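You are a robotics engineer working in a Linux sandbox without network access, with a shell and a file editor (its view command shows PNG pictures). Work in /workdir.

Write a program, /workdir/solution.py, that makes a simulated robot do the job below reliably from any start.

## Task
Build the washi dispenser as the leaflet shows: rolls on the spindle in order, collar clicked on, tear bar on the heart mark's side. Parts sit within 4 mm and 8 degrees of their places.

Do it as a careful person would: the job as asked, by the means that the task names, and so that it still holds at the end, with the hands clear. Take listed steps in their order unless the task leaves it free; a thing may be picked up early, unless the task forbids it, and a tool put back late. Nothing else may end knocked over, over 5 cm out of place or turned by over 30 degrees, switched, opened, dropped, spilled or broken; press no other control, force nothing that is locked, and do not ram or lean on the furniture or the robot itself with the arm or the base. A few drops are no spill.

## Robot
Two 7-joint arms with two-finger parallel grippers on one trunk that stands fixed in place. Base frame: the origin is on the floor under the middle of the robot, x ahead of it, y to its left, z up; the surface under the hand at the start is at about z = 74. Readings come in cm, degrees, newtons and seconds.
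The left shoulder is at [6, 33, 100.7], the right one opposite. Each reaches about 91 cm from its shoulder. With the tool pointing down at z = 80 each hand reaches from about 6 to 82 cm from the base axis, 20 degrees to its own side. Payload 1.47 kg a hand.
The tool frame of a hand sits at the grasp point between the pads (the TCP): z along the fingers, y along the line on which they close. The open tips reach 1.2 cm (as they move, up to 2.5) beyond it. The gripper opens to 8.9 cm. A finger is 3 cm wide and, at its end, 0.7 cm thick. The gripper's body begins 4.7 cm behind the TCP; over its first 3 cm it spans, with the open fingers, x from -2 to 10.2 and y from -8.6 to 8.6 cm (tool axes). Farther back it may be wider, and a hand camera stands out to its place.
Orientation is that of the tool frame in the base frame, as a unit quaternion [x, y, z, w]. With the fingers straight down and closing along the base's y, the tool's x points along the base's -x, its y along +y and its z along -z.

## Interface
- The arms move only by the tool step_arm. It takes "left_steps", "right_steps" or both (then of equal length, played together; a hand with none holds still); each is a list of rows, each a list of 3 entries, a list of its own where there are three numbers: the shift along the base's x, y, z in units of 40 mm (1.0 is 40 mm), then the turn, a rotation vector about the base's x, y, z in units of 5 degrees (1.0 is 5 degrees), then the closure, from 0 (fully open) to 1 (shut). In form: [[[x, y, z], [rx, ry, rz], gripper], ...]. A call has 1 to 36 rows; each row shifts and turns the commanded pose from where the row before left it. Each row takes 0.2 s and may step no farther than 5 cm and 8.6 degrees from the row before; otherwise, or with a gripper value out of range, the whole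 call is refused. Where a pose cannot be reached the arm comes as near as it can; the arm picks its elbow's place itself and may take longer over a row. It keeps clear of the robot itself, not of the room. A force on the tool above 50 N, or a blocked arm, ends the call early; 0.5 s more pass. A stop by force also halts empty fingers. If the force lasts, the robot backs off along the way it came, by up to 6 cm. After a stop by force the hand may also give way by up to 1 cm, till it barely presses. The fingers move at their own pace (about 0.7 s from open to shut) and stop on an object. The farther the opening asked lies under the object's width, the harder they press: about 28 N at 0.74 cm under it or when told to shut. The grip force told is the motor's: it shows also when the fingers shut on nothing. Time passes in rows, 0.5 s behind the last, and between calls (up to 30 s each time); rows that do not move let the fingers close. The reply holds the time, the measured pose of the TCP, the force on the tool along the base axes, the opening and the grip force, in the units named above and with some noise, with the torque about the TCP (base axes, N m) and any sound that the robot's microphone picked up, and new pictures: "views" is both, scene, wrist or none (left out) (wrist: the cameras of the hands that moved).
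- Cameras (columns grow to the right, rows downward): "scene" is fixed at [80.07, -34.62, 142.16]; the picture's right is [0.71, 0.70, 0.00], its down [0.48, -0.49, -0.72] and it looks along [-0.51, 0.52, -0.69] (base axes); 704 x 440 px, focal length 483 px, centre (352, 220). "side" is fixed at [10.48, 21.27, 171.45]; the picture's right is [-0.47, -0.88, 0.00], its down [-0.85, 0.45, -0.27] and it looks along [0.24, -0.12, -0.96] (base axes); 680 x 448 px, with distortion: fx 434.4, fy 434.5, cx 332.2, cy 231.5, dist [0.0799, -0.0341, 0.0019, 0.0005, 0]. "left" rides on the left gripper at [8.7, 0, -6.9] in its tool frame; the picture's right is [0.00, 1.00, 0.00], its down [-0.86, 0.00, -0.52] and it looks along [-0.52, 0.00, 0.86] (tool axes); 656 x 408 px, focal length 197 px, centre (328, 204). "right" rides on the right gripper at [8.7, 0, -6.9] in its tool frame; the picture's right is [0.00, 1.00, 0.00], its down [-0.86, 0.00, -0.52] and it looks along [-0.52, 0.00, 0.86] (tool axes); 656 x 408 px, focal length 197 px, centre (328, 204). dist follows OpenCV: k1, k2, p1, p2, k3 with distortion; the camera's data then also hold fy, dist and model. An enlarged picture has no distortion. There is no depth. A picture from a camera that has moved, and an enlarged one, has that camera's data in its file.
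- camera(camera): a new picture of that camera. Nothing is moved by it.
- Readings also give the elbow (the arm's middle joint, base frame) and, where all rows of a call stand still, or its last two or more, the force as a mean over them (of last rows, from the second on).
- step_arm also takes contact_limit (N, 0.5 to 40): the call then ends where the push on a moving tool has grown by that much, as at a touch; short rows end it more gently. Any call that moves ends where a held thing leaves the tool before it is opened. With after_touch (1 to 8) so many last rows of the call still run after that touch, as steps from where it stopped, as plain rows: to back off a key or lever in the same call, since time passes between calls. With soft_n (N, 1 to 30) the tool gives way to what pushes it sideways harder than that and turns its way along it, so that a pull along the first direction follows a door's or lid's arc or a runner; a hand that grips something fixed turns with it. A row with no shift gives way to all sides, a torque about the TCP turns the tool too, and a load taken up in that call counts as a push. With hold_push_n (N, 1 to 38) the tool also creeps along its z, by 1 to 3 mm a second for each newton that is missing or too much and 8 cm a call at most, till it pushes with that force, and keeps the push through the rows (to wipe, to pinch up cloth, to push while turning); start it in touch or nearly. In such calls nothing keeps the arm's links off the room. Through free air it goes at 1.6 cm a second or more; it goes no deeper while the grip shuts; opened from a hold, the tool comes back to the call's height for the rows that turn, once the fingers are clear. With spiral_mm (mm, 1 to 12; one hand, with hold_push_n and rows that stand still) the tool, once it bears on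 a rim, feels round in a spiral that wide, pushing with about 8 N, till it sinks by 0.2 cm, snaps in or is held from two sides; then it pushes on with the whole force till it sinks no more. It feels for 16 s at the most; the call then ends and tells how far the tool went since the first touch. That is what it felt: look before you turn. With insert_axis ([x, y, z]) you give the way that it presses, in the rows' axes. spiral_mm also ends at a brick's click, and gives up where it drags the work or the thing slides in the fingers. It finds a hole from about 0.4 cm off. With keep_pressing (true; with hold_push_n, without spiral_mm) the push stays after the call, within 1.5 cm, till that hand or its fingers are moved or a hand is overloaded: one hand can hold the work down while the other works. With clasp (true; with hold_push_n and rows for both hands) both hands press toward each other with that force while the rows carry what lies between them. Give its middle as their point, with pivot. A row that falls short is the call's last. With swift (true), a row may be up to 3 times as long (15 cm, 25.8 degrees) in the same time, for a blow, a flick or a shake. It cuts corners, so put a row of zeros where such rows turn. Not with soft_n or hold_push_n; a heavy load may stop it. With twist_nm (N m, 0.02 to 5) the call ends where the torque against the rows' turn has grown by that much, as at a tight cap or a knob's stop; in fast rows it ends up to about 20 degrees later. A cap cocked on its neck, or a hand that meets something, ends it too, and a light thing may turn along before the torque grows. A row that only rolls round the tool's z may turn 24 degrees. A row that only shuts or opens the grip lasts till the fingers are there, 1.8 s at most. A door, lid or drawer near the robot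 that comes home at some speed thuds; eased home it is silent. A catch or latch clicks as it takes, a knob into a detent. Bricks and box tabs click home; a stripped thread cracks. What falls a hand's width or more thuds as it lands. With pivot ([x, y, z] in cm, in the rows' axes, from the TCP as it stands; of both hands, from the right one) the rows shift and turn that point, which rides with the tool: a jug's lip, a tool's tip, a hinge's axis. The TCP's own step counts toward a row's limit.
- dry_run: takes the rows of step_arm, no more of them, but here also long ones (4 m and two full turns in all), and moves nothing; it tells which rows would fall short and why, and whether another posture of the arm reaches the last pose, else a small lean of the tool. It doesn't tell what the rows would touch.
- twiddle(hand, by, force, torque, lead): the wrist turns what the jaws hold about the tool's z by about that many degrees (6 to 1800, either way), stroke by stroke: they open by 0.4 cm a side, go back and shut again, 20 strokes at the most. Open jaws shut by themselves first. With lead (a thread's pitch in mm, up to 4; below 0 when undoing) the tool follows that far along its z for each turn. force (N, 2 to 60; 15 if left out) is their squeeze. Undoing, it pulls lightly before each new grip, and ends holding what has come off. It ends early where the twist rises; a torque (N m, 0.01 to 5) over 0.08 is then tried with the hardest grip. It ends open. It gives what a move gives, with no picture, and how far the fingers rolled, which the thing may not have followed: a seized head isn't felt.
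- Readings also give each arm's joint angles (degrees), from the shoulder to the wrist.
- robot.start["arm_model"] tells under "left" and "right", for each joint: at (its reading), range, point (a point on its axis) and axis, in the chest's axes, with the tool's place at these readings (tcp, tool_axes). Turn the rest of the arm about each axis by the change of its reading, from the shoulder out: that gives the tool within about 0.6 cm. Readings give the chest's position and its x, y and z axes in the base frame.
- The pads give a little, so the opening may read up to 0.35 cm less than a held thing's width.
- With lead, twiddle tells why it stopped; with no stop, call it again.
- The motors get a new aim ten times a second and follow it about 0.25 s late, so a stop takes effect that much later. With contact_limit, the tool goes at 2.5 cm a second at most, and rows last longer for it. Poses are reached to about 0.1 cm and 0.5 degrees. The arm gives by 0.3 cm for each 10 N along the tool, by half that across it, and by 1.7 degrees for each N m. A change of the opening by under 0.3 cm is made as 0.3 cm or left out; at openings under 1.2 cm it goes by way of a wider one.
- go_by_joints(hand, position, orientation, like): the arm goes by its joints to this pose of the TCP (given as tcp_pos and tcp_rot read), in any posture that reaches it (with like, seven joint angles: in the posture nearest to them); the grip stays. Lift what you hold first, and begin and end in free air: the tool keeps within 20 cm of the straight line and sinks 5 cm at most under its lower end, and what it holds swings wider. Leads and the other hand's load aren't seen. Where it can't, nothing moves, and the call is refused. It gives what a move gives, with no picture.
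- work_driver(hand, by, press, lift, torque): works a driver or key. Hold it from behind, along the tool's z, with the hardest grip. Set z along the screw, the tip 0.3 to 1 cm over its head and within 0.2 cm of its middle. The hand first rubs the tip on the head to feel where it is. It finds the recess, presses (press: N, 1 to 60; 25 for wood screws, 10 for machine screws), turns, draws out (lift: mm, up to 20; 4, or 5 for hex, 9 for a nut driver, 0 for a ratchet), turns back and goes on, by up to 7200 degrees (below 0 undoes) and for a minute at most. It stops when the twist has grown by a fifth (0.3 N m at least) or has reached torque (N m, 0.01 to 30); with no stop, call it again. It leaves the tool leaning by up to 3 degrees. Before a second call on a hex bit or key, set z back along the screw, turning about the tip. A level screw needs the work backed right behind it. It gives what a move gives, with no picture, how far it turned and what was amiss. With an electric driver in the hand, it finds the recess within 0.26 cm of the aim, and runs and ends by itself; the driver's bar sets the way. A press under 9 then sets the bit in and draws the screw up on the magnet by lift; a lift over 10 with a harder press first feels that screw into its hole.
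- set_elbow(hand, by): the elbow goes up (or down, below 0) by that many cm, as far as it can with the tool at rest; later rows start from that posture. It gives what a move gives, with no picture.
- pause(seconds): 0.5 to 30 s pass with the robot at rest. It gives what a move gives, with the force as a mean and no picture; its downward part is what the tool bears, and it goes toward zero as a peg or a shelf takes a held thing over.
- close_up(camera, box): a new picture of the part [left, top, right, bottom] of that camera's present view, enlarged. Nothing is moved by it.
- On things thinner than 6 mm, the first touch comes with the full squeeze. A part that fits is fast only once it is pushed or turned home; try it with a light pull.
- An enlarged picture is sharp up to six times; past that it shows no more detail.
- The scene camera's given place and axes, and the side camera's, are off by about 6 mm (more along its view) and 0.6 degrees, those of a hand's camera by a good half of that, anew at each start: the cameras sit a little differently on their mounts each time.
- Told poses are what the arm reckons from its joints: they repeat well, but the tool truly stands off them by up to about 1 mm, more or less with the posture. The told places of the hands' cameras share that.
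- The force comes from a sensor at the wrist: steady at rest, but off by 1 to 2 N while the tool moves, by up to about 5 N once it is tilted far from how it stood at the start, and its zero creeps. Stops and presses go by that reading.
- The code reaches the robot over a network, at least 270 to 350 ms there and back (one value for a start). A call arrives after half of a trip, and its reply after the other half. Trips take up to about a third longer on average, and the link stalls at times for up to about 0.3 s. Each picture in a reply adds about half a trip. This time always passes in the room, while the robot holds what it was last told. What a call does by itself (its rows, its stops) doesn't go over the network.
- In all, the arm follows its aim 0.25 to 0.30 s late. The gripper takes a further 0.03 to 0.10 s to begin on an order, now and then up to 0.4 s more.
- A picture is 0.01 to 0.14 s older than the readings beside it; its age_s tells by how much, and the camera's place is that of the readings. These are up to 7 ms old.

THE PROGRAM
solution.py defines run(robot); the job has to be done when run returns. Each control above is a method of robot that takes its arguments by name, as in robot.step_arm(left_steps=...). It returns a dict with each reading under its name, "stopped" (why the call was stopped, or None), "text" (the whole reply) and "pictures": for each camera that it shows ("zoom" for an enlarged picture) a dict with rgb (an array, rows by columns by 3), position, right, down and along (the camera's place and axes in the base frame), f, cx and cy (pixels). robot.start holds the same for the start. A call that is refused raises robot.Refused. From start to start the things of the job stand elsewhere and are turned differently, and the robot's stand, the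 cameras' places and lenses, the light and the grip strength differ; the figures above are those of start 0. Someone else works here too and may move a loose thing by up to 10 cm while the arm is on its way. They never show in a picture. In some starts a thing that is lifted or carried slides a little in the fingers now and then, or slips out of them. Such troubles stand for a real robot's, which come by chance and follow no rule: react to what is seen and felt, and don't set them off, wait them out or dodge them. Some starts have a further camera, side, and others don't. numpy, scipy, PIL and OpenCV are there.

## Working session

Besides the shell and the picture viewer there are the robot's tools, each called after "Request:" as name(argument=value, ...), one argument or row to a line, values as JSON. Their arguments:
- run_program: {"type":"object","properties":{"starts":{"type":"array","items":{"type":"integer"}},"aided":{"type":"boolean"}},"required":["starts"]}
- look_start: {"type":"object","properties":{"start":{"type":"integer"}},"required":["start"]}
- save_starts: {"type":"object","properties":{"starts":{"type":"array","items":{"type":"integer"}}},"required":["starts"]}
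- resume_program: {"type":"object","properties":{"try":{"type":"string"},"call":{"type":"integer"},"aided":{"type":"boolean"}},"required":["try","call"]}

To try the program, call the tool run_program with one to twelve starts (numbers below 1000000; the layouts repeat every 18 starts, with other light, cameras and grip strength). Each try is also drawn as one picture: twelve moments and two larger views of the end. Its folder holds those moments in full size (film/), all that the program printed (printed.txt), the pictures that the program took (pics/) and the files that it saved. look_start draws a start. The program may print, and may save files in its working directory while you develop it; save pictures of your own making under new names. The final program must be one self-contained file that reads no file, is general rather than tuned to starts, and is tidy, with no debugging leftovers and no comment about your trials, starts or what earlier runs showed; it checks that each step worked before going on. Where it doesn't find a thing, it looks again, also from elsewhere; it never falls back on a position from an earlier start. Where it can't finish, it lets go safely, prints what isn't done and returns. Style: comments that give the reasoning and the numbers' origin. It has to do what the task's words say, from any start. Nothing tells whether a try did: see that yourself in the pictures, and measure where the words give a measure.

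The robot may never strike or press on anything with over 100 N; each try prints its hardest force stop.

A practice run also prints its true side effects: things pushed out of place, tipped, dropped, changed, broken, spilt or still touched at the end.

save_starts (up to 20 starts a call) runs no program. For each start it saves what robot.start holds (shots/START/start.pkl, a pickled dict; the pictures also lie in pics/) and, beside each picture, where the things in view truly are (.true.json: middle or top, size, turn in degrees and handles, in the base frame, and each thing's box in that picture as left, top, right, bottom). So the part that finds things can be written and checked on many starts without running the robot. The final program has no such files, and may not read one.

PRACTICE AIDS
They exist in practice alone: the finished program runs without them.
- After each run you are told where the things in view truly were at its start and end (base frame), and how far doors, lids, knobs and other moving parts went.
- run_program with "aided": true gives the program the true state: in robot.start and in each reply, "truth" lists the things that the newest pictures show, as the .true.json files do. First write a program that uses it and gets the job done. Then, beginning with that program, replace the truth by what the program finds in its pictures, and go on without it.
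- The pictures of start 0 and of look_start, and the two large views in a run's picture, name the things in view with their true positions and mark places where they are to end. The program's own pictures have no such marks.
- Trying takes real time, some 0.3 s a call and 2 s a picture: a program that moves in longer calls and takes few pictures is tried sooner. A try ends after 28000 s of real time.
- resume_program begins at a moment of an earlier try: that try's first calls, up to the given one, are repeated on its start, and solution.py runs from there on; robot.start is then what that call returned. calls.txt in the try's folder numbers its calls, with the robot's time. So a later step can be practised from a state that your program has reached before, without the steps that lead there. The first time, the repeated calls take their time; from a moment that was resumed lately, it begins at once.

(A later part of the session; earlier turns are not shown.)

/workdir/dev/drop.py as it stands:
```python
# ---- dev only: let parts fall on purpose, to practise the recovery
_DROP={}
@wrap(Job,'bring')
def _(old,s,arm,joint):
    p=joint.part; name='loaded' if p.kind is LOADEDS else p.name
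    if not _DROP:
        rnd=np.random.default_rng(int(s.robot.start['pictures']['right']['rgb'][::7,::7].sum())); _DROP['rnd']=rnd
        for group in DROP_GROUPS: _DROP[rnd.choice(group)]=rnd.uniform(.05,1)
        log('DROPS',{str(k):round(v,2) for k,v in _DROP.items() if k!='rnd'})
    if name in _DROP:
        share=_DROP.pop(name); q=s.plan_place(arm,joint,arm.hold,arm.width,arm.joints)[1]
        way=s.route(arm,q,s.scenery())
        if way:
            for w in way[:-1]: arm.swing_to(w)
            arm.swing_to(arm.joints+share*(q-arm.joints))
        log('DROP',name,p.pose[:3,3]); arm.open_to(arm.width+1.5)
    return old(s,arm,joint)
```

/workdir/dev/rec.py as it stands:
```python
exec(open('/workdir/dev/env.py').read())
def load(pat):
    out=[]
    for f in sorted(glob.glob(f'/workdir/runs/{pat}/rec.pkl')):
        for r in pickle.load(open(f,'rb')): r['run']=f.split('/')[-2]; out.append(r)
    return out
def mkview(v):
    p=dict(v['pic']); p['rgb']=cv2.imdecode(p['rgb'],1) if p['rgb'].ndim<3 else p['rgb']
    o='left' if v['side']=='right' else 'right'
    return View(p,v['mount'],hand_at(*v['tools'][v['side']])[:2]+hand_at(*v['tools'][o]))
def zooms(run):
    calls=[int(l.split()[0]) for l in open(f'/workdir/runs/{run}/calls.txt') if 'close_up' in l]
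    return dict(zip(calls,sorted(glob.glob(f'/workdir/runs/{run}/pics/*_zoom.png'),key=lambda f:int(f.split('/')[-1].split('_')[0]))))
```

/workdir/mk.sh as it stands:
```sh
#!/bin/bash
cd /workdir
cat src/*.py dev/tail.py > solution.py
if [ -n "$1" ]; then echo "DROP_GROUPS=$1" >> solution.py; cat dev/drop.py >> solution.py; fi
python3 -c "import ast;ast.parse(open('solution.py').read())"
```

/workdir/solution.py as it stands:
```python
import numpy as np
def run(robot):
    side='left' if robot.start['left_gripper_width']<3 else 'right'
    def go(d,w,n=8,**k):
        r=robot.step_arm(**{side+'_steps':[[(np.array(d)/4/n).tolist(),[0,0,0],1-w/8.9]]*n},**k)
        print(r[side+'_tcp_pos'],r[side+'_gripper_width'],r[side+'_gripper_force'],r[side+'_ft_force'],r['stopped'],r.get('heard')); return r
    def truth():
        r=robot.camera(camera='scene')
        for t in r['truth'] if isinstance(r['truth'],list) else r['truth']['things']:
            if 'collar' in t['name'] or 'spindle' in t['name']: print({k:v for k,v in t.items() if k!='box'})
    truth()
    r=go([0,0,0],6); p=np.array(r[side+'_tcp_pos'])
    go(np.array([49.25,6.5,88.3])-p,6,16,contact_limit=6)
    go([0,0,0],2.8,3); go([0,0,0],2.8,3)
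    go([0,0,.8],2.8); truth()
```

```bash
cd /workdir && cat src/45_kinds.py src/50_place.py
```

```text
# ------------------------------------------------------------------ how parts lie and are held

class Grasp:
    """A way to hold a part: the tool's pose in the part's frame, with a cost that ranks it.

    The pads close along y on a point of the part. The fingers point along -z, leaning by pitch about y.
    They go so far that their lowest corner is reach beyond that point, measured along beyond.
    The opening asked lies squeeze under the width; a centimetre gives the full grip.
    """
    by_edges = False

    def __init__(self, cost, width, point, pitch, reach, beyond=-Z, turned=False, squeeze=1.0):
        self.cost, self.width, self.squeeze = cost, width, squeeze
        R = turn(pitch * Y) @ turn(180 * turned * Z) @ DOWN
        corners = np.array([(side * x, 0, tip(width) - z) for side in (-1, 1) for x, z in ((1.2, 0), (1.5, 0.3))])
        # The point lies on the pads' middle line, shifted toward the corner that goes farthest.
        middle = np.array([np.clip(3 * beyond @ R[:, 0], -0.6, 0.6), 0, 0])
        back = (((corners - middle) @ R.T @ beyond).max() - reach) / (beyond @ R[:, 2])
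        self.tool = pose(point - R @ (middle + back * Z), R)


class EdgeGrasp(Grasp):
    """A plate that has fallen flat is taken by two edges, from the side that its face looks to.

    The tips go nearly to its lower face. It can't be built in like this and has to pass to the other hand.
    """
    by_edges = True

    def __init__(self, width, thickness, point, across, face):
        super().__init__(0, width, 0 * Z, 0, thickness / 2 - 0.15)
        self.tool = pose(point, np.c_[np.cross(across, face), across, face]) @ self.tool


class Kind:
    """What the search and the planner need to know of a kind of part."""

    def __init__(self, shape, stances, grasps, round_=False, turns=(np.eye(3),), sure=0.55):
        self.shape, self.stances, self.round, self.sure = shape, stances, round_, sure
        self.turns = [pose(R=R) for R in turns]         # the turns that leave it as it is, but for spins
        self.spins = [pose(R=turn(a * Z)) for a in range(0, 360, 15 if round_ else 360)]
        self.likenesses = [flip @ spin for flip in self.turns for spin in self.spins]
        self.grasps = [grasp for grasp in grasps
                       if gap(hand_at(grasp.tool, grasp.width + 0.4), [(shape, np.eye(4))]) > 0.1]

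    def fit(self, shape, T, shift, tilt):
        """A fit from the guess T; a round part's spin can't be seen and stays as it is."""
        return Fit(shape, T, [shift] * 3 + [tilt, tilt, 0.01 if self.round else tilt], T[:3, :3])

    def nearest(self, now, place):
        """Of the poses that amount to place, the one that takes the least turning from now."""
        options = [place @ S for S in self.turns]
        if self.round:
            options = [pose(T[:3, 3], swing(now[:3, 2], T[:3, 2]) @ now[:3, :3]) for T in options]
        return min(options, key=lambda T: apart(now, T)[1])


def stances(height, lean, headings=(0,), floors=(BOARD_Z,)):
    return [pose((floor + height) * Z, turn(a * Z) @ turn(lean)) for floor in floors for a in headings]


FLOORS, UPRIGHT = (TABLE_Z, BOARD_Z), 0 * Z


def disc(shape, radius, height, squeeze, either_way):
    """A roll or the collar: flat, tipped over the board's edge or on its rim. The tips stay 0.3 cm short of
    its far face, which keeps them off the board and off the roll below."""
    lying = (stances(height / 2, UPRIGHT, floors=FLOORS) + stances(0.5, 26 * Y, range(0, 360, 45))
             + stances(radius - 0.4, 90 * Y, range(0, 180, 15)))
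    grasps = [Grasp(abs(pitch) / 6, 2 * radius, 0 * Z, side + pitch, height / 2 - 0.3, beyond, squeeze=squeeze)
              for side, beyond in ((0, -Z), (180, Z))[:2 - either_way] for pitch in (0, 20, -20, 45, -45)]
    return Kind(shape, lying, grasps, True, (np.eye(3), turn(180 * X))[:1 + either_way], 0.62)


def rod_grasps(cost, radius, stations, pitches, reach):
    """Grasps across a round thing, from beside it or nearly end on, with the camera on either side."""
    return [Grasp(cost + abs(station - stations[0]) / 5 + ((pitch - 45) / 25) ** 2, 2 * radius, station * Z, pitch,
                  *((reach, -X) if pitch > 30 else (0.8, -Z)), turned)
            for station in stations for pitch in pitches for turned in (False, True)]


# The full grip flattens a roll by 0.4 cm, and it has only 0.1 cm of play on the barrel. Asked for 0.35 cm
# under its width, the fingers press with about 6 N and flatten it by about that play.
ROLLS = disc(ROLL, ROLL_R, ROLL_H, 0.35, either_way=True)

# The collar's faces look alike, but it clicks on only one way up, the way it is laid out.
COLLARS = disc(COLLAR, COLLAR_R, COLLAR_H, 1.0, either_way=False)

# A lying spindle rests on its flange and its barrel's end, 3 degrees off level.
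SPINDLES = Kind(SPINDLE, stances(1.4, 93 * Y, range(0, 360, 5)) + stances(PIN_END, UPRIGHT, floors=FLOORS),
                rod_grasps(0, BARREL_R, (0.5, 2.3, -1.5), (0, 20, 35, 45, 55, 70, 90, 110), 1.0)
                + rod_grasps(1.5, PIN_R, (5.6, 6.0), (0, 20, 35, 45, 55, 70), 0.6), True, sure=0.45)

# On the loaded spindle the rolls have play along the barrel, so only their common outline is relied on.
LOADED = SPINDLE.joined(Shape().rod(ROLL_R, FLANGE_TOP + 0.1, BARREL_END - 0.1), np.eye(4))
LOADED = LOADED.joined(COLLAR, pose((BARREL_END + COLLAR_H / 2) * Z))
LOADEDS = Kind(LOADED, stances(ROLL_R - 0.4, 90 * Y, range(0, 360, 5)),
               rod_grasps(0, ROLL_R, (0, -1.2, 1.2), (35, 45, 55, 65, 85), 1.4), True, sure=0.42)

# A cheek that has fallen lies on either face or stands on its tab. It is taken by its faces, best from its top.
CHEEKS = Kind(CHEEK, stances(-0.2, 90 * X, range(0, 360, 8)) + stances(-0.2, -90 * X, range(0, 360, 8))
              + stances(TAB, UPRIGHT, range(0, 360, 6)),
              [Grasp(abs(pitch) / 20, CHEEK_T, np.array(point), pitch, 0.8, turn(pitch * Y) @ -Z, turned)
               for point, pitches in (((0, 0, 3), (0, 20, -20, 45, -45)), ((3.1, 0, 1.4), (90,)),
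                                      ((-3.1, 0, 1.2), (-90,)), ((0, 0, -0.4), (180,)))
               for pitch in pitches for turned in (False, True)]
              + [EdgeGrasp(5.0, CHEEK_T, -1.7 * Z, across, face) for across in (X, -X) for face in (Y, -Y)], sure=0.45)

BARS = Kind(BAR, stances(-0.35, 90 * X, range(0, 180, 4)) + stances(BAR_H / 2, UPRIGHT, range(0, 180, 4)),
            [Grasp(abs(pitch) / 20 + abs(x), BAR_T, x * X, pitch, 0.5) for pitch in (0, 20, -20) for x in (0, -1.5, 1.5)]
            + [EdgeGrasp(BAR_H, BAR_T, x * X, Z, Y) for x in (-4.5, -3.3, 3.3, 4.5)],
            turns=(np.eye(3), turn(180 * X), turn(180 * Y), turn(180 * Z)), sure=0.45)


# ------------------------------------------------------------------ the workplace

class Thing:
    """Something on the table. Its pose is None while it is not known, and once it is built into another."""

    def __init__(self, name, shape, T=None):
        self.name, self.shape, self.pose = name, shape, T


class Part(Thing):
    def __init__(self, name, kind):
        super().__init__(name, kind.shape)
        self.kind = kind
        self.last = None        # where it was last known to be
        self.places = []        # where it stands if it is in a holder, or on its way into a joint

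    def lose(self):
        if self.pose is not None:
            self.last, self.pose = self.pose, None


# The robot's own platform and the pole on it, as the scene camera shows them.
PLINTH_X, PLINTH_Y = 17, 47
PLINTH = Shape(2).box((-15, PLINTH_X), (-PLINTH_Y, PLINTH_Y), (60, 75)).box((-8, 9), (-5, 5), (75, 150))

# The room that loose parts can take up before they are found: the spindle is 13 cm long and may stand.
UNSEEN = Shape(20).box((15, 85), (-60, 60), (TABLE_Z, TABLE_Z + 14.5))


class Workplace:
    """The two arms among the things on the table: where they can go and what they can see."""

    def __init__(self, robot):
        self.robot = robot
        self.arms = [Arm(robot, "left"), Arm(robot, "right")]
        # Till the board is found, the walls are taken to be as near as the robot's platform lets them be.
        self.walls = Thing("walls", WALLS, pose((PLINTH_X - TABLE_FRONT, -PLINTH_Y - WALL_Y, BOARD_Z)))
        self.surroundings = [Thing("table", TABLE, np.eye(4)), Thing("plinth", PLINTH, np.eye(4)), self.walls]
        self.things = list(self.surroundings)

    def other(self, arm):
        return self.arms[arm is self.arms[0]]

    def scenery(self, *without):
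        """All that is known to stand about, as (shape, pose), but for what the hands hold."""
        without += tuple(arm.load for arm in self.arms)
        return [(thing.shape, thing.pose) for thing in self.things if thing.pose is not None and thing not in without]

    def room(self, arm, q, scenery, other_q, width=None):
        """How far the arm at the joints q, with its load, is from the scenery and from the other arm."""
        other = self.other(arm)
        shapes, (links, housings) = arm.shapes(arm.kin.forward(q)[0], width), arm.kin.links(q)
        scenery, others = scenery + other.shapes(other.kin.forward(other_q)[0]), other.kin.links(other_q)[0]
        return min(gap(shapes, scenery), np.linalg.norm(links[:, None] - others, axis=2).min() - 2 * LINK_R,
                   *(shape.distance(carry(inv(T), others)).min() - LINK_R for shape, T in shapes),
                   *(shape.distance(carry(inv(T), np.r_[links, housings])).min() - LINK_R for shape, T in scenery))

    def route(self, arm, goal, scenery):
        """Joint waypoints to the goal: straight there if that is clear, else over raised points."""
        @functools.lru_cache(None)
        def room(*q):
            return self.room(arm, np.array(q), scenery, self.other(arm).joints)

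        def raised(q, height, aside=0 * X):
            T = arm.kin.forward(q)[0]
            return arm.kin.solve(shifted(T, max(height - T[2, 3], 0) * Z + aside), q, 0)[0]

        def clear(a, b, margin):
            ends = min(room(*a), room(*b))
            least = min(margin, ends - 0.1 * abs(ends) - 0.01)
            return all(room(*q) > least for q in np.linspace(a, b, 2 + int(np.abs(b - a).max() / 0.04)))

        if room(*goal) < 0.2:
            return None
        ways = [[goal]]
        for height in (90, 96, 103, 112):
            up, over = raised(arm.joints, height), raised(goal, height)
            ways += [[up, goal], [over, goal], [up, over, goal]]
        ways.append([up, arm.rest, over, goal])
        for azimuth in range(0, 360, 45):
            aside = raised(arm.joints, arm.tool[2, 3] + 5, 12 * turn(azimuth * Z) @ X)
            ways += [[aside, goal], [aside, over, goal]]
        for k, start in itertools.product((1, 2, 4), (arm.joints, up)):     # some joints first, then the others
            if start is not None:
                ways += [[start, np.r_[a[:k], b[k:]], goal] for a, b in ((start, goal), (goal, start))]
        # A way keeps 2 cm from everything, for the models' errors, unless its ends are tighter or none does.
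        for margin, way in itertools.product((2.0, 1.0, 0.4), ways):
            if (all(q is not None and room(*q) > 0.2 for q in way)
                    and all(clear(a, b, margin) for a, b in zip([arm.joints] + way, way))):
                return way
        return None

    def rise(self, arm):
        """Straight up, till the hand is above anything that may lie about unseen or comes near the other arm."""
        T, q = arm.tool, arm.joints
        while gap(arm.shapes(T), [(UNSEEN, np.eye(4))]) < 1.5:
            q = arm.kin.solve(shifted(T, Z), q, 0)[0]
            if q is None or self.room(arm, q, [], self.other(arm).joints) < 1.5:
                break
            T = shifted(T, Z)
        if T is not arm.tool:
            arm.line(T, 0.5, contact_limit=15)
            arm.aim = arm.tool

    def go(self, arm, goal, unseen):
        """Take the arm to these joints if there is a clear way; tells whether there was."""
        if unseen:
            self.rise(arm)
        way = self.route(arm, goal, self.scenery() + [(UNSEEN, np.eye(4))] * unseen)
        for q in way or []:
            if np.abs(q - arm.joints).max() > 0.02:
                arm.swing_to(q)
        return way is not None

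    def make_way(self, arm, unseen=False):
        """Send the other arm to rest, after this one if this one shuts it in."""
        other = self.other(arm)
        return self.go(other, other.rest, unseen) or (self.go(arm, arm.rest, unseen) and self.go(other, other.rest, unseen))

    def travel(self, arm, goal, unseen=False):
        """Take the arm to these joints; the other arm is sent to rest if it is in the way."""
        if not (self.go(arm, goal, unseen) or (self.make_way(arm, unseen) and self.go(arm, goal, unseen))):
            raise Trouble(f"there is no clear way for the {arm.side} arm")

    def screens(self, arm):
        """What of the two hands can stand in the way of this hand's camera."""
        return hand_at(arm.tool, arm.width)[:2] + hand_at(self.other(arm).tool, self.other(arm).width)

    def look(self, arm, points, margin=0.0):
        """A close-up of the points, and of that much round them, by that hand's camera."""
        points = (np.asarray(points)[:, None] + margin * np.vstack([np.eye(3), -np.eye(3)])).reshape(-1, 3)
        reply = self.robot.close_up(camera=arm.side, box=arm.frame_round(points))
        return View(reply["pictures"]["zoom"], arm.mount, self.screens(arm))

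    def look_from_above(self, arms, target, azimuths, elevation, distance):
        """Bring the arm that gets there most easily to a view of the target from one of these azimuths."""
        scenery = self.scenery() + [(UNSEEN, np.eye(4))]

        def candidate(arm, azimuth, aim):
            yield abs(aim - 15) / 50
            q, cost = arm.kin.posture(arm.vantage(target, azimuth, elevation, distance, aim))
            yield cost
            yield 0.2 * np.abs(q - arm.joints).max() if self.room(arm, q, scenery, self.other(arm).rest) > 2 else np.inf
            return arm, q

        free = [arm for arm in arms if not arm.load]
        best = cheapest(candidate(*case) for case in itertools.product(free, azimuths, (15, 28, 2)))
        if best is None:
            return None
        arm, q = best
        if apart(self.other(arm).tool, pose(target))[0] < 45:
            self.make_way(arm, unseen=True)
        self.travel(arm, q, unseen=True)
        return arm


def block(centre, half):
    """The corners of an upright box."""
    return centre + np.array(list(itertools.product((-1, 1), repeat=3))) * half


def level(T, z):
    return pose((T[0, 3], T[1, 3], z), turn(heading(T[:3, 0]) * Z))
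```

```bash
cd /workdir && ./mk.sh && cp -r src /tmp/src_v020 && wc -l solution.py && cat dev/st.py | head -60
```

```text
2144 solution.py
# slides in the fingers and low scores, from the records
exec(open('/workdir/dev/rec.py').read())
import collections
R=load(sys.argv[1]); S=collections.defaultdict(list)
for r in R:
    if r['what']!='sight': continue
    nm=r['name'].split()[-1]+('' if r['hostname']!='base' or r['name']!='spindle' else '*')
    S[nm,bool(r['held'])].append(r['score'])
    if r['held']:
        T=r['views'][0]['tools'][r['views'][0]['side']][0]; d=T[:3,:3].T@(r['pose']-r['guess'])[:3,3]; a=apart(r['pose'],r['guess'])[1]
        if np.linalg.norm(d)>.42 or a>4: print('slide',r['run'],r['n'],r['name'],d,round(a,1),np.array(r['score']))
for k,v in S.items(): print(k,len(v),'min',np.min(v,0),'med',np.median(v,0))
```

Request:
run_program(
  starts=[318,320,326,332,335,341,325,327,340,324,329,331],
)

```text
start 318: the program ran to its end; ended at 779 s after 386 calls; force stops 0; side effects: none; picture: runs/021_start318/film.png
truly, at the start (base frame, cm): dispenser cheek middle [30.2, 31.4, 78.7], turned -90.0 degrees; dispenser cheek middle [36.2, 31.4, 78.7], turned -90.0 degrees; tear bar middle [45.7, 31.0, 76.5], turned -90.0 degrees; roll spindle middle [52.0, 26.6, 76.7], turned -166.0 degrees; washi roll middle [29.2, -11.5, 75.8], turned -90.0 degrees; washi roll middle [42.8, -12.4, 75.8], turned 77.0 degrees; washi roll middle [26.9, -3.4, 75.8], turned -40.0 degrees; washi roll middle [24.4, 13.1, 75.8], turned 0.0 degrees; washi roll middle [48.7, -0.6, 75.8], turned -128.0 degrees; spindle collar middle [49.6, 17.2, 75.6], turned 74.0 degrees; dispenser base middle [34.2, 12.0, 76.0], turned -90.0 degrees; dispenser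 kit board middle [39.2, 12.0, 75.4], turned -90.0 degrees; folded teal t-shirt middle [58.2, -28.4, 77.0], turned -89.0 degrees; yellow t-shirt middle [61.3, 53.3, 77.7], its own corners (two of the hem, then the upper outer ends) [[62.8, 48.5, 74.5], [56.8, 50.2, 74.6], [52.6, 53.1, 74.5], [62.6, 56.8, 74.6]], the middle of its top edge [56.8, 51.5, 79.1], 18% lying open; t-shirt basket middle [60.2, 53.0, 77.2], turned 0.0 degrees; folded teal t-shirt middle [58.8, -27.8, 75.0], turned -91.0 degrees
truly, at the end (base frame, cm): dispenser cheek middle [34.3, 17.5, 79.0], turned 0.0 degrees; dispenser cheek middle [34.3, 6.4, 79.0], turned 0.0 degrees; tear bar middle [31.2, 12.0, 80.3], turned -90.0 degrees; roll spindle middle [35.6, 11.9, 81.0], turned 180.0 degrees; washi roll middle [35.6, 15.0, 81.0], turned 0.0 degrees; washi roll middle [35.6, 13.3, 81.0], turned 179.0 degrees; washi roll middle [35.6, 11.8, 81.0], turned -1.0 degrees; washi roll middle [35.6, 10.2, 81.0], turned 0.0 degrees; washi roll middle [35.6, 8.7, 81.0], turned 180.0 degrees; spindle collar middle [35.6, 7.4, 81.0], turned -180.0 degrees; dispenser base middle [34.2, 12.0, 76.0], turned -90.0 degrees; dispenser kit board middle [39.2, 12.0, 75.4], turned -90.0 degrees; folded teal t-shirt middle [58.2, -28.4, 77.0], turned -89.0 degrees; yellow t-shirt middle [61.3, 53.3, 77.7], its own corners (two of the hem, then the upper outer ends) [[62.8, 48.5, 74.5], [56.8, 50.2, 74.6], [52.6, 53.1, 74.5], [62.6, 56.8, 74.6]], the middle of its top edge [56.8, 51.5, 79.1], 18% lying open; t-shirt basket middle [60.2, 53.0, 77.2], turned 0.0 degrees; folded teal t-shirt middle [58.8, -27.8, 75.0], turned -91.0 degrees
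The dispenser is built.

start 320: the program ran to its end; ended at 1094 s after 518 calls; force stops 0; side effects: none; picture: runs/021_start320/film.png
truly, at the start (base frame, cm): dispenser cheek middle [30.2, 31.4, 78.7], turned -90.0 degrees; dispenser cheek middle [36.2, 31.4, 78.7], turned -90.0 degrees; tear bar middle [45.7, 31.0, 76.5], turned -90.0 degrees; roll spindle middle [42.6, -11.8, 76.7], turned 47.0 degrees; washi roll middle [30.9, -0.7, 75.8], turned -97.0 degrees; washi roll middle [52.9, -6.1, 75.8], turned 172.0 degrees; washi roll middle [53.6, 0.3, 75.8], turned 85.0 degrees; washi roll middle [23.2, -3.4, 75.5], turned 81.0 degrees; washi roll middle [52.5, 21.6, 75.8], turned -151.0 degrees; spindle collar middle [42.6, -1.8, 75.6], turned 16.0 degrees; yellow t-shirt middle [61.3, 53.3, 77.7], its own corners (two of the hem, then the upper outer ends) [[62.8, 48.5, 74.5], [56.8, 50.2, 74.6], [52.6, 53.1, 74.5], [62.6, 56.8, 74.6]], the middle of its top edge [56.8, 51.5, 79.1], 18% lying open; t-shirt basket middle [60.2, 53.0, 77.2], turned 0.0 degrees; dispenser base middle [34.2, 12.0, 76.0], turned -90.0 degrees; dispenser kit board middle [39.2, 12.0, 75.4], turned -90.0 degrees; folded teal t-shirt middle [58.2, -28.4, 77.0], turned -89.0 degrees; dispenser leaflet middle [71.6, 14.2, 87.3], turned -93.0 degrees
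truly, at the end (base frame, cm): dispenser cheek middle [34.3, 17.6, 79.0], turned 0.0 degrees; dispenser cheek middle [34.3, 6.5, 79.0], turned 0.0 degrees; tear bar middle [41.2, 21.4, 75.2], turned -87.0 degrees; roll spindle middle [35.6, 11.9, 81.0], turned -180.0 degrees; washi roll middle [35.6, 15.1, 81.0], turned 0.0 degrees; washi roll middle [35.6, 13.4, 81.0], turned -180.0 degrees; washi roll middle [35.6, 11.9, 81.0], turned -180.0 degrees; washi roll middle [35.6, 10.3, 81.0], turned -180.0 degrees; washi roll middle [35.6, 8.8, 81.0], turned -180.0 degrees; spindle collar middle [35.6, 7.4, 81.0], turned 0.0 degrees; yellow t-shirt middle [61.3, 53.3, 77.7], its own corners (two of the hem, then the upper outer ends) [[62.8, 48.5, 74.5], [56.8, 50.2, 74.6], [52.6, 53.1, 74.5], [62.6, 56.8, 74.6]], the middle of its top edge [56.8, 51.5, 79.1], 18% lying open; t-shirt basket middle [60.2, 53.0, 77.2], turned 0.0 degrees; dispenser base middle [34.2, 12.0, 76.0], turned -90.0 degrees; dispenser kit board middle [39.2, 12.0, 75.4], turned -90.0 degrees; folded teal t-shirt middle [58.2, -28.4, 77.0], turned -89.0 degrees; dispenser leaflet middle [71.6, 14.2, 87.3], turned -93.0 degrees
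the tear bar has left the fingers
the tear bar is no longer where it was
the fingers closed to 0.0 cm on the tear bar
the fingers closed to 0.0 cm on the tear bar
the fingers closed to 0.0 cm on the tear bar
the fingers had no room at the tear bar
the fingers had no room at the tear bar
the fingers had no room at the tear bar
Not done: set the tear bar in; check the dispenser

start 326: the program ran to its end; ended at 783 s after 389 calls; force stops 0; side effects: none; picture: runs/021_start326/film.png
truly, at the start (base frame, cm): dispenser cheek middle [40.2, 16.4, 78.7], turned -90.0 degrees; dispenser cheek middle [46.2, 16.4, 78.7], turned -90.0 degrees; tear bar middle [55.7, 16.0, 76.5], turned -90.0 degrees; roll spindle middle [48.8, 9.2, 77.2], turned 141.0 degrees; washi roll middle [33.3, -13.4, 75.5], turned 127.0 degrees; washi roll middle [55.4, -26.3, 75.8], turned 124.0 degrees; washi roll middle [64.7, 0.2, 75.6], turned 50.0 degrees; washi roll middle [63.0, -15.7, 75.8], turned 82.0 degrees; washi roll middle [55.9, 0.7, 75.8], turned 136.0 degrees; spindle collar middle [53.4, -6.8, 75.6], turned -81.0 degrees; dispenser base middle [44.2, -3.0, 76.0], turned -90.0 degrees; dispenser kit board middle [49.2, -3.0, 75.4], turned -90.0 degrees; yellow t-shirt middle [71.4, 38.3, 77.7], its own corners (two of the hem, then the upper outer ends) [[72.8, 33.4, 74.5], [66.8, 35.2, 74.6], [62.7, 38.1, 74.5], [72.7, 41.8, 74.6]], the middle of its top edge [66.8, 36.5, 79.1], 18% lying open; t-shirt basket middle [70.2, 38.0, 77.2], turned 0.0 degrees; dispenser leaflet middle [83.1, -1.6, 87.3], turned -78.0 degrees
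truly, at the end (base frame, cm): dispenser cheek middle [44.3, 2.5, 79.0], turned 0.0 degrees; dispenser cheek middle [44.3, -8.6, 79.0], turned 0.0 degrees; tear bar middle [41.1, -3.0, 80.3], turned -90.0 degrees; roll spindle middle [45.6, -3.1, 81.0], turned 0.0 degrees; washi roll middle [45.6, 0.1, 81.0], turned -180.0 degrees; washi roll middle [45.6, -1.4, 81.0], turned -180.0 degrees; washi roll middle [45.6, -3.2, 81.0], turned 0.0 degrees; washi roll middle [45.6, -4.7, 81.0], turned 0.0 degrees; washi roll middle [45.6, -6.3, 81.0], turned 0.0 degrees; spindle collar middle [45.6, -7.6, 81.0], turned -180.0 degrees; dispenser base middle [44.2, -3.0, 76.0], turned -90.0 degrees; dispenser kit board middle [49.2, -3.0, 75.4], turned -90.0 degrees; yellow t-shirt middle [71.4, 38.3, 77.7], its own corners (two of the hem, then the upper outer ends) [[72.8, 33.4, 74.5], [66.8, 35.2, 74.6], [62.7, 38.1, 74.5], [72.7, 41.8, 74.6]], the middle of its top edge [66.8, 36.5, 79.1], 18% lying open; t-shirt basket middle [70.2, 38.0, 77.2], turned 0.0 degrees; dispenser leaflet middle [83.1, -1.6, 87.3], turned -78.0 degrees
The dispenser is built.

start 332: the program ran to its end; ended at 896 s after 452 calls; force stops 0; side effects: none; picture: runs/021_start332/film.png
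truly, at the start (base frame, cm): dispenser cheek middle [30.2, 26.4, 78.7], turned -90.0 degrees; dispenser cheek middle [36.2, 26.4, 78.7], turned -90.0 degrees; tear bar middle [45.7, 26.0, 76.5], turned -90.0 degrees; roll spindle middle [58.8, 26.8, 75.6], turned 8.0 degrees; washi roll middle [37.0, -14.6, 75.8], turned 60.0 degrees; washi roll middle [52.4, -14.5, 75.8], turned 177.0 degrees; washi roll middle [27.0, -18.7, 75.8], turned 120.0 degrees; washi roll middle [30.7, -4.6, 75.8], turned 152.0 degrees; washi roll middle [48.4, 6.7, 75.8], turned 15.0 degrees; spindle collar middle [48.8, -4.9, 75.6], turned 110.0 degrees; yellow t-shirt middle [61.3, 48.3, 77.7], its own corners (two of the hem, then the upper outer ends) [[62.8, 43.5, 74.5], [56.8, 45.2, 74.6], [52.6, 48.1, 74.5], [62.6, 51.8, 74.6]], the middle of its top edge [56.8, 46.5, 79.1], 18% lying open; t-shirt basket middle [60.2, 48.0, 77.2], turned 0.0 degrees; dispenser leaflet middle [73.4, 6.7, 87.3], turned -80.0 degrees; dispenser base middle [34.2, 7.0, 76.0], turned -90.0 degrees; dispenser kit board middle [39.2, 7.0, 75.4], turned -90.0 degrees; folded teal t-shirt middle [58.2, -33.4, 77.0], turned -89.0 degrees
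truly, at the end (base frame, cm): dispenser cheek middle [34.3, 12.5, 79.0], turned 0.0 degrees; dispenser cheek middle [34.3, 1.5, 79.0], turned 0.0 degrees; tear bar middle [31.2, 6.9, 80.3], turned -90.0 degrees; roll spindle middle [35.6, 7.0, 81.0], turned -180.0 degrees; washi roll middle [35.6, 10.1, 81.0], turned -180.0 degrees; washi roll middle [35.6, 8.3, 81.0], turned -180.0 degrees; washi roll middle [35.6, 6.8, 81.0], turned -180.0 degrees; washi roll middle [35.6, 5.3, 81.0], turned -180.0 degrees; washi roll middle [35.7, 3.8, 81.0], turned 0.0 degrees; spindle collar middle [35.6, 2.4, 81.0], turned -180.0 degrees; yellow t-shirt middle [61.3, 48.3, 77.7], its own corners (two of the hem, then the upper outer ends) [[62.8, 43.5, 74.5], [56.8, 45.2, 74.6], [52.6, 48.1, 74.5], [62.6, 51.8, 74.6]], the middle of its top edge [56.8, 46.5, 79.1], 18% lying open; t-shirt basket middle [60.2, 48.0, 77.2], turned 0.0 degrees; dispenser leaflet middle [73.4, 6.7, 87.3], turned -80.0 degrees; dispenser base middle [34.2, 7.0, 76.0], turned -90.0 degrees; dispenser kit board middle [39.2, 7.0, 75.4], turned -90.0 degrees; folded teal t-shirt middle [58.2, -33.4, 77.0], turned -89.0 degrees
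the black roll is no longer where it was
the black roll is no longer where it was
the black roll is no longer where it was
the black roll is no longer where it was
the black roll is no longer where it was
The dispenser is built.

start 335: the program ran to its end; ended at 820 s after 395 calls; force stops 0; side effects: none; picture: runs/021_start335/film.png
truly, at the start (base frame, cm): dispenser cheek middle [30.2, 31.4, 78.7], turned -90.0 degrees; dispenser cheek middle [36.2, 31.4, 78.7], turned -90.0 degrees; tear bar middle [45.7, 31.0, 76.5], turned -90.0 degrees; roll spindle middle [45.3, 20.2, 76.7], turned 87.0 degrees; washi roll middle [34.3, -12.3, 75.8], turned -14.0 degrees; washi roll middle [54.6, -8.1, 75.7], turned -46.0 degrees; washi roll middle [42.0, -15.4, 75.8], turned 46.0 degrees; washi roll middle [24.9, -5.6, 75.8], turned 175.0 degrees; washi roll middle [39.6, 0.4, 75.8], turned 124.0 degrees; spindle collar middle [25.8, 10.4, 75.6], turned 3.0 degrees; dispenser base middle [34.2, 12.0, 76.0], turned -90.0 degrees; dispenser kit board middle [39.2, 12.0, 75.4], turned -90.0 degrees; folded teal t-shirt middle [58.2, -28.4, 77.0], turned -89.0 degrees; folded teal t-shirt middle [58.8, -27.9, 75.0], turned -91.0 degrees
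truly, at the end (base frame, cm): dispenser cheek middle [34.3, 17.5, 79.0], turned 0.0 degrees; dispenser cheek middle [34.3, 6.4, 79.0], turned 0.0 degrees; tear bar middle [31.2, 12.0, 80.3], turned -90.0 degrees; roll spindle middle [35.6, 11.9, 81.0], turned 180.0 degrees; washi roll middle [35.7, 15.1, 81.0], turned 0.0 degrees; washi roll middle [35.6, 13.3, 81.0], turned 0.0 degrees; washi roll middle [35.6, 11.8, 81.0], turned 180.0 degrees; washi roll middle [35.6, 10.3, 81.0], turned 180.0 degrees; washi roll middle [35.6, 8.8, 81.0], turned 180.0 degrees; spindle collar middle [35.6, 7.4, 81.0], turned 0.0 degrees; dispenser base middle [34.2, 12.0, 76.0], turned -90.0 degrees; dispenser kit board middle [39.2, 12.0, 75.4], turned -90.0 degrees; folded teal t-shirt middle [58.2, -28.4, 77.0], turned -89.0 degrees; folded teal t-shirt middle [58.8, -27.9, 75.0], turned -91.0 degrees
there is no clear way for the right arm
there is no clear way for the right arm
there is no clear way for the right arm
The dispenser is built.

start 341: the program ran to its end; ended at 824 s after 342 calls; force stops 0; side effects: none; picture: runs/021_start341/film.png
truly, at the start (base frame, cm): dispenser cheek middle [40.2, 26.4, 78.7], turned -90.0 degrees; dispenser cheek middle [46.2, 26.4, 78.7], turned -90.0 degrees; tear bar middle [55.7, 26.0, 76.5], turned -90.0 degrees; roll spindle middle [59.3, 32.8, 76.7], turned -123.0 degrees; washi roll middle [35.8, -19.4, 75.8], turned -57.0 degrees; washi roll middle [45.9, -14.6, 75.8], turned -54.0 degrees; washi roll middle [38.4, -9.0, 75.8], turned -59.0 degrees; washi roll middle [54.7, 5.9, 75.8], turned 80.0 degrees; washi roll middle [53.5, -3.6, 75.8], turned 104.0 degrees; spindle collar middle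 [60.5, -8.2, 75.6], turned -131.0 degrees; dispenser base middle [44.2, 7.0, 76.0], turned -90.0 degrees; dispenser kit board middle [49.2, 7.0, 75.4], turned -90.0 degrees; yellow t-shirt middle [71.3, 48.3, 77.7], its own corners (two of the hem, then the upper outer ends) [[72.8, 43.5, 74.5], [66.8, 45.2, 74.6], [62.6, 48.1, 74.5], [72.6, 51.8, 74.6]], the middle of its top edge [66.8, 46.5, 79.1], 18% lying open; t-shirt basket middle [70.2, 48.0, 77.2], turned 0.0 degrees; folded teal t-shirt middle [68.2, -33.4, 77.0], turned -89.0 degrees; dispenser leaflet middle [80.4, 10.6, 87.3], turned -86.0 degrees
truly, at the end (base frame, cm): dispenser cheek middle [40.2, 26.4, 78.7], turned -90.0 degrees; dispenser cheek middle [46.2, 26.4, 78.7], turned -90.0 degrees; tear bar middle [55.7, 26.0, 76.5], turned -90.0 degrees; roll spindle middle [62.9, 36.7, 75.6], turned 87.0 degrees; washi roll middle [35.8, -19.4, 75.8], turned -57.0 degrees; washi roll middle [45.9, -14.6, 75.8], turned -54.0 degrees; washi roll middle [38.4, -9.0, 75.8], turned -59.0 degrees; washi roll middle [54.7, 5.9, 75.8], turned 80.0 degrees; washi roll middle [53.5, -3.6, 75.8], turned 104.0 degrees; spindle collar middle [60.5, -8.2, 75.6], turned -131.0 degrees; dispenser base middle [44.2, 7.0, 76.0], turned -90.0 degrees
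the spindle has left the fingers
the spindle has left the fingers
the spindle is no longer where it was
the spindle is no longer where it was
the spindle is no longer where it was
the spindle is no longer where it was
the spindle is no longer where it was
the spindle is no longer where it was
there is no clear way for the right arm
there is no clear way for the right arm
there is no clear way for the right arm
Not done: stand the spindle up; thread the pink roll; thread the teal roll; thread the orange roll; thread the purple roll; thread the black roll; click the collar on; find the heart mark; set the first cheek in; set the second cheek in; lay the spindle in the notches; set the tear bar in; check the dispenser

start 325: the program ran to its end; ended at 877 s after 426 calls; force stops 0; side effects: none; picture: runs/021_start325/film.png
truly, at the start (base frame, cm): dispenser cheek middle [45.2, 21.4, 78.7], turned -90.0 degrees; dispenser cheek middle [51.2, 21.4, 78.7], turned -90.0 degrees; tear bar middle [60.7, 21.0, 76.5], turned -90.0 degrees; roll spindle middle [76.7, -17.4, 75.6], turned -140.0 degrees; washi roll middle [62.5, -19.9, 75.8], turned 98.0 degrees; washi roll middle [46.0, -11.4, 75.8], turned -104.0 degrees; washi roll middle [65.9, 1.9, 75.8], turned 8.0 degrees; washi roll middle [58.8, 1.7, 75.8], turned -7.0 degrees; washi roll middle [39.9, 5.5, 75.8], turned 29.0 degrees; spindle collar middle [46.5, -24.1, 75.6], turned 116.0 degrees; dispenser base middle [49.2, 2.0, 76.0], turned -90.0 degrees; dispenser kit board middle [54.2, 2.0, 75.4], turned -90.0 degrees; folded teal t-shirt middle [73.2, -38.4, 77.0], turned -89.0 degrees
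truly, at the end (base frame, cm): dispenser cheek middle [49.3, 7.5, 79.0], turned 0.0 degrees; dispenser cheek middle [49.3, -3.5, 79.0], turned 0.0 degrees; tear bar middle [46.1, 1.9, 80.3], turned -90.0 degrees; roll spindle middle [50.6, 2.0, 81.0], turned 0.0 degrees; washi roll middle [50.6, 5.2, 81.0], turned 0.0 degrees; washi roll middle [50.6, 3.4, 81.0], turned -179.0 degrees; washi roll middle [50.6, 1.9, 81.0], turned 1.0 degrees; washi roll middle [50.6, 0.4, 81.0], turned 0.0 degrees; washi roll middle [50.6, -1.1, 81.0], turned 0.0 degrees; spindle collar middle [50.6, -2.5, 81.0], turned -180.0 degrees; dispenser base middle [49.2, 2.0, 76.0], turned -90.0 degrees; dispenser kit board middle [54.2, 2.0, 75.4], turned -90.0 degrees; folded teal t-shirt middle [73.2, -38.4, 77.0], turned -89.0 degrees
The dispenser is built.

start 327: the program ran to its end; ended at 910 s after 419 calls; force stops 0; side effects: none; picture: runs/021_start327/film.png
truly, at the start (base frame, cm): dispenser cheek middle [45.2, 16.4, 78.7], turned -90.0 degrees; dispenser cheek middle [51.2, 16.4, 78.7], turned -90.0 degrees; tear bar middle [60.7, 16.0, 76.5], turned -90.0 degrees; roll spindle middle [69.8, -24.9, 80.5], turned -163.0 degrees; washi roll middle [38.6, -31.4, 75.3], turned -53.0 degrees; washi roll middle [48.5, -25.0, 75.8], turned -29.0 degrees; washi roll middle [47.7, -17.4, 75.8], turned 119.0 degrees; washi roll middle [56.5, -19.5, 75.8], turned 124.0 degrees; washi roll middle [38.0, -10.2, 75.4], turned 151.0 degrees; spindle collar middle [61.4, -0.6, 75.6], turned -23.0 degrees; dispenser base middle [49.2, -3.0, 76.0], turned -90.0 degrees; dispenser kit board middle [54.2, -3.0, 75.4], turned -90.0 degrees
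truly, at the end (base frame, cm): dispenser cheek middle [49.3, 2.5, 79.0], turned 0.0 degrees; dispenser cheek middle [49.3, -8.6, 79.0], turned 0.0 degrees; tear bar middle [46.2, -3.0, 80.3], turned -90.0 degrees; roll spindle middle [50.6, -3.0, 81.0], turned -180.0 degrees; washi roll middle [50.6, 0.1, 81.0], turned 0.0 degrees; washi roll middle [50.6, -1.6, 81.0], turned 180.0 degrees; washi roll middle [50.6, -3.1, 81.0], turned 0.0 degrees; washi roll middle [50.7, -4.7, 81.0], turned 0.0 degrees; washi roll middle [50.7, -6.2, 81.0], turned -180.0 degrees; spindle collar middle [50.7, -7.5, 81.0], turned -180.0 degrees; dispenser base middle [49.2, -3.0, 76.0], turned -90.0 degrees; dispenser kit board middle [54.2, -3.0, 75.4], turned -90.0 degrees
The dispenser is built.

start 340: the program ran to its end; ended at 797 s after 376 calls; force stops 0; side effects: none; picture: runs/021_start340/film.png
truly, at the start (base frame, cm): dispenser cheek middle [35.2, 21.4, 78.7], turned -90.0 degrees; dispenser cheek middle [41.2, 21.4, 78.7], turned -90.0 degrees; tear bar middle [50.7, 21.0, 76.5], turned -90.0 degrees; roll spindle middle [28.6, -22.7, 80.5], turned -100.0 degrees; washi roll middle [58.4, -10.8, 75.8], turned -101.0 degrees; washi roll middle [28.0, 3.4, 75.4], turned 89.0 degrees; washi roll middle [45.7, -19.7, 75.8], turned 10.0 degrees; washi roll middle [60.4, -3.6, 75.4], turned 79.0 degrees; washi roll middle [36.2, -22.5, 75.8], turned -174.0 degrees; spindle collar middle [50.4, 2.6, 75.6], turned 75.0 degrees; dispenser base middle [39.2, 2.0, 76.0], turned -90.0 degrees; dispenser kit board middle [44.2, 2.0, 75.4], turned -90.0 degrees; folded teal t-shirt middle [63.2, -38.4, 77.0], turned -89.0 degrees; folded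 teal t-shirt middle [63.8, -37.8, 75.0], turned -91.0 degrees
truly, at the end (base frame, cm): dispenser cheek middle [39.3, 7.5, 79.0], turned 0.0 degrees; dispenser cheek middle [39.3, -3.6, 79.0], turned 0.0 degrees; tear bar middle [36.2, 2.0, 80.3], turned -90.0 degrees; roll spindle middle [40.6, 1.9, 81.0], turned 0.0 degrees; washi roll middle [40.6, 5.1, 81.0], turned 0.0 degrees; washi roll middle [40.6, 3.3, 81.0], turned 0.0 degrees; washi roll middle [40.6, 1.8, 81.0], turned 0.0 degrees; washi roll middle [40.6, 0.3, 81.0], turned 180.0 degrees; washi roll middle [40.6, -1.2, 81.0], turned 180.0 degrees; spindle collar middle [40.6, -2.6, 81.0], turned 180.0 degrees; dispenser base middle [39.2, 2.0, 76.0], turned -90.0 degrees; dispenser kit board middle [44.2, 2.0, 75.4], turned -90.0 degrees; folded teal t-shirt middle [63.2, -38.4, 77.0], turned -89.0 degrees; folded teal t-shirt middle [63.8, -37.8, 75.0], turned -91.0 degrees
The dispenser is built.

start 324: the program ran to its end; ended at 791 s after 394 calls; force stops 0; side effects: none; picture: runs/021_start324/film.png
truly, at the start (base frame, cm): dispenser cheek middle [30.2, 31.4, 78.7], turned -90.0 degrees; dispenser cheek middle [36.2, 31.4, 78.7], turned -90.0 degrees; tear bar middle [45.7, 31.0, 76.5], turned -90.0 degrees; roll spindle middle [47.1, 18.9, 76.7], turned -54.0 degrees; washi roll middle [27.4, -0.7, 75.8], turned 68.0 degrees; washi roll middle [41.9, -12.3, 75.8], turned 45.0 degrees; washi roll middle [54.1, 17.2, 75.8], turned -68.0 degrees; washi roll middle [51.7, -11.3, 75.8], turned 38.0 degrees; washi roll middle [29.5, -14.0, 75.8], turned 162.0 degrees; spindle collar middle [53.6, 0.7, 75.6], turned 45.0 degrees; yellow t-shirt middle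 [61.4, 53.3, 77.7], its own corners (two of the hem, then the upper outer ends) [[62.8, 48.4, 74.5], [56.8, 50.2, 74.6], [52.7, 53.1, 74.5], [62.7, 56.8, 74.6]], the middle of its top edge [56.8, 51.5, 79.1], 18% lying open; dispenser base middle [34.2, 12.0, 76.0], turned -90.0 degrees; dispenser kit board middle [39.2, 12.0, 75.4], turned -90.0 degrees; t-shirt basket middle [60.2, 53.0, 77.2], turned 0.0 degrees; dispenser leaflet middle [71.3, 11.1, 87.3], turned -86.0 degrees; folded teal t-shirt middle [58.2, -28.4, 77.0], turned -89.0 degrees
truly, at the end (base frame, cm): dispenser cheek middle [34.3, 17.5, 79.0], turned 0.0 degrees; dispenser cheek middle [34.3, 6.4, 79.0], turned 0.0 degrees; tear bar middle [31.2, 11.9, 80.3], turned -90.0 degrees; roll spindle middle [35.6, 11.9, 81.0], turned 0.0 degrees; washi roll middle [35.6, 15.1, 81.0], turned 180.0 degrees; washi roll middle [35.6, 13.3, 81.0], turned 180.0 degrees; washi roll middle [35.6, 11.8, 81.0], turned 0.0 degrees; washi roll middle [35.6, 10.3, 81.0], turned 180.0 degrees; washi roll middle [35.6, 8.8, 81.0], turned 180.0 degrees; spindle collar middle [35.6, 7.4, 81.0], turned 0.0 degrees; yellow t-shirt middle [61.4, 53.3, 77.7], its own corners (two of the hem, then the upper outer ends) [[62.8, 48.4, 74.5], [56.8, 50.2, 74.6], [52.7, 53.1, 74.5], [62.7, 56.8, 74.6]], the middle of its top edge [56.8, 51.5, 79.1], 18% lying open; dispenser base middle [34.2, 12.0, 76.0], turned -90.0 degrees; dispenser kit board middle [39.2, 12.0, 75.4], turned -90.0 degrees; t-shirt basket middle [60.2, 53.0, 77.2], turned 0.0 degrees; dispenser leaflet middle [71.3, 11.1, 87.3], turned -86.0 degrees; folded teal t-shirt middle [58.2, -28.4, 77.0], turned -89.0 degrees
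The dispenser is built.

start 329: the program ran to its end; ended at 776 s after 370 calls; force stops 0; side effects: none; picture: runs/021_start329/film.png
truly, at the start (base frame, cm): dispenser cheek middle [30.2, 21.4, 78.7], turned -90.0 degrees; dispenser cheek middle [36.2, 21.4, 78.7], turned -90.0 degrees; tear bar middle [45.7, 21.0, 76.5], turned -90.0 degrees; roll spindle middle [41.1, 16.6, 76.7], turned 176.0 degrees; washi roll middle [52.4, -18.2, 75.8], turned -170.0 degrees; washi roll middle [31.9, -22.7, 75.8], turned -17.0 degrees; washi roll middle [45.6, 2.4, 75.8], turned 179.0 degrees; washi roll middle [55.0, -11.2, 75.5], turned -24.0 degrees; washi roll middle [39.5, -10.1, 75.8], turned 78.0 degrees; spindle collar middle [26.2, -10.2, 75.6], turned -23.0 degrees; dispenser base middle [34.2, 2.0, 76.0], turned -90.0 degrees; dispenser kit board middle [39.2, 2.0, 75.4], turned -90.0 degrees; folded teal t-shirt middle [58.2, -38.4, 77.0], turned -89.0 degrees; folded teal t-shirt middle [58.8, -37.8, 75.0], turned -91.0 degrees; dispenser leaflet middle [72.9, 2.7, 87.3], turned -93.0 degrees; yellow t-shirt middle [61.3, 43.3, 77.7], its own corners (two of the hem, then the upper outer ends) [[62.8, 38.5, 74.5], [56.8, 40.2, 74.6], [52.6, 43.1, 74.5], [62.6, 46.8, 74.6]], the middle of its top edge [56.8, 41.5, 79.1], 18% lying open
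truly, at the end (base frame, cm): dispenser cheek middle [34.3, 7.5, 79.0], turned 0.0 degrees; dispenser cheek middle [34.3, -3.6, 79.0], turned 0.0 degrees; tear bar middle [31.3, 2.0, 80.3], turned -90.0 degrees; roll spindle middle [35.6, 2.0, 81.0], turned 180.0 degrees; washi roll middle [35.7, 5.1, 81.0], turned 180.0 degrees; washi roll middle [35.6, 3.3, 81.0], turned 0.0 degrees; washi roll middle [35.7, 1.8, 81.0], turned 180.0 degrees; washi roll middle [35.6, 0.3, 81.0], turned 0.0 degrees; washi roll middle [35.7, -1.2, 81.0], turned 180.0 degrees; spindle collar middle [35.6, -2.6, 81.0], turned 0.0 degrees; dispenser base middle [34.2, 2.0, 76.0], turned -90.0 degrees; dispenser kit board middle [39.2, 2.0, 75.4], turned -90.0 degrees; folded teal t-shirt middle [58.2, -38.4, 77.0], turned -89.0 degrees; folded teal t-shirt middle [58.8, -37.8, 75.0], turned -91.0 degrees; dispenser leaflet middle [72.9, 2.7, 87.3], turned -93.0 degrees; yellow t-shirt middle [61.3, 43.3, 77.7], its own corners (two of the hem, then the upper outer ends) [[62.8, 38.5, 74.5], [56.8, 40.2, 74.6], [52.6, 43.1, 74.5], [62.6, 46.8, 74.6]], the middle of its top edge [56.8, 41.5, 79.1], 18% lying open
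The dispenser is built.

start 331: the program ran to its end; ended at 797 s after 377 calls; force stops 0; side effects: none; picture: runs/021_start331/film.png
truly, at the start (base frame, cm): dispenser cheek middle [30.2, 16.4, 78.7], turned -90.0 degrees; dispenser cheek middle [36.2, 16.4, 78.7], turned -90.0 degrees; tear bar middle [45.7, 16.0, 76.5], turned -90.0 degrees; roll spindle middle [44.1, -3.5, 76.7], turned -41.0 degrees; washi roll middle [28.0, -28.3, 75.8], turned -4.0 degrees; washi roll middle [52.8, -15.0, 75.8], turned -93.0 degrees; washi roll middle [38.4, -27.1, 75.8], turned -134.0 degrees; washi roll middle [25.3, 0.7, 75.8], turned -80.0 degrees; washi roll middle [45.2, -17.0, 75.8], turned 130.0 degrees; spindle collar middle [23.9, -17.6, 75.5], turned -77.0 degrees; dispenser kit board middle [39.2, -3.0, 75.4], turned -90.0 degrees; dispenser base middle [34.2, -3.0, 76.0], turned -90.0 degrees; dispenser leaflet middle [73.4, -3.9, 87.3], turned -86.0 degrees; folded teal t-shirt middle [58.2, -43.4, 77.0], turned -89.0 degrees; folded teal t-shirt middle [58.8, -42.8, 75.0], turned -91.0 degrees; yellow t-shirt middle [61.3, 38.3, 77.7], its own corners (two of the hem, then the upper outer ends) [[62.8, 33.5, 74.5], [56.8, 35.2, 74.6], [52.6, 38.1, 74.5], [62.6, 41.8, 74.6]], the middle of its top edge [56.8, 36.5, 79.1], 18% lying open
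truly, at the end (base frame, cm): dispenser cheek middle [34.3, 2.6, 79.0], turned 0.0 degrees; dispenser cheek middle [34.3, -8.6, 79.0], turned 0.0 degrees; tear bar middle [31.2, -3.0, 80.3], turned -90.0 degrees; roll spindle middle [35.6, -2.9, 81.0], turned -180.0 degrees; washi roll middle [35.6, 0.2, 81.0], turned 0.0 degrees; washi roll middle [35.6, -1.5, 81.0], turned 180.0 degrees; washi roll middle [35.6, -3.0, 81.0], turned 180.0 degrees; washi roll middle [35.6, -4.6, 81.0], turned -180.0 degrees; washi roll middle [35.6, -6.1, 81.0], turned 0.0 degrees; spindle collar middle [35.6, -7.4, 81.0], turned -180.0 degrees; dispenser kit board middle [39.2, -3.0, 75.4], turned -90.0 degrees; dispenser base middle [34.2, -3.0, 76.0], turned -90.0 degrees; dispenser leaflet middle [73.4, -3.9, 87.3], turned -86.0 degrees; folded teal t-shirt middle [58.2, -43.4, 77.0], turned -89.0 degrees; folded teal t-shirt middle [58.8, -42.8, 75.0], turned -91.0 degrees; yellow t-shirt middle [61.3, 38.3, 77.7], its own corners (two of the hem, then the upper outer ends) [[62.8, 33.5, 74.5], [56.8, 35.2, 74.6], [52.6, 38.1, 74.5], [62.6, 41.8, 74.6]], the middle of its top edge [56.8, 36.5, 79.1], 18% lying open
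The dispenser is built.
```

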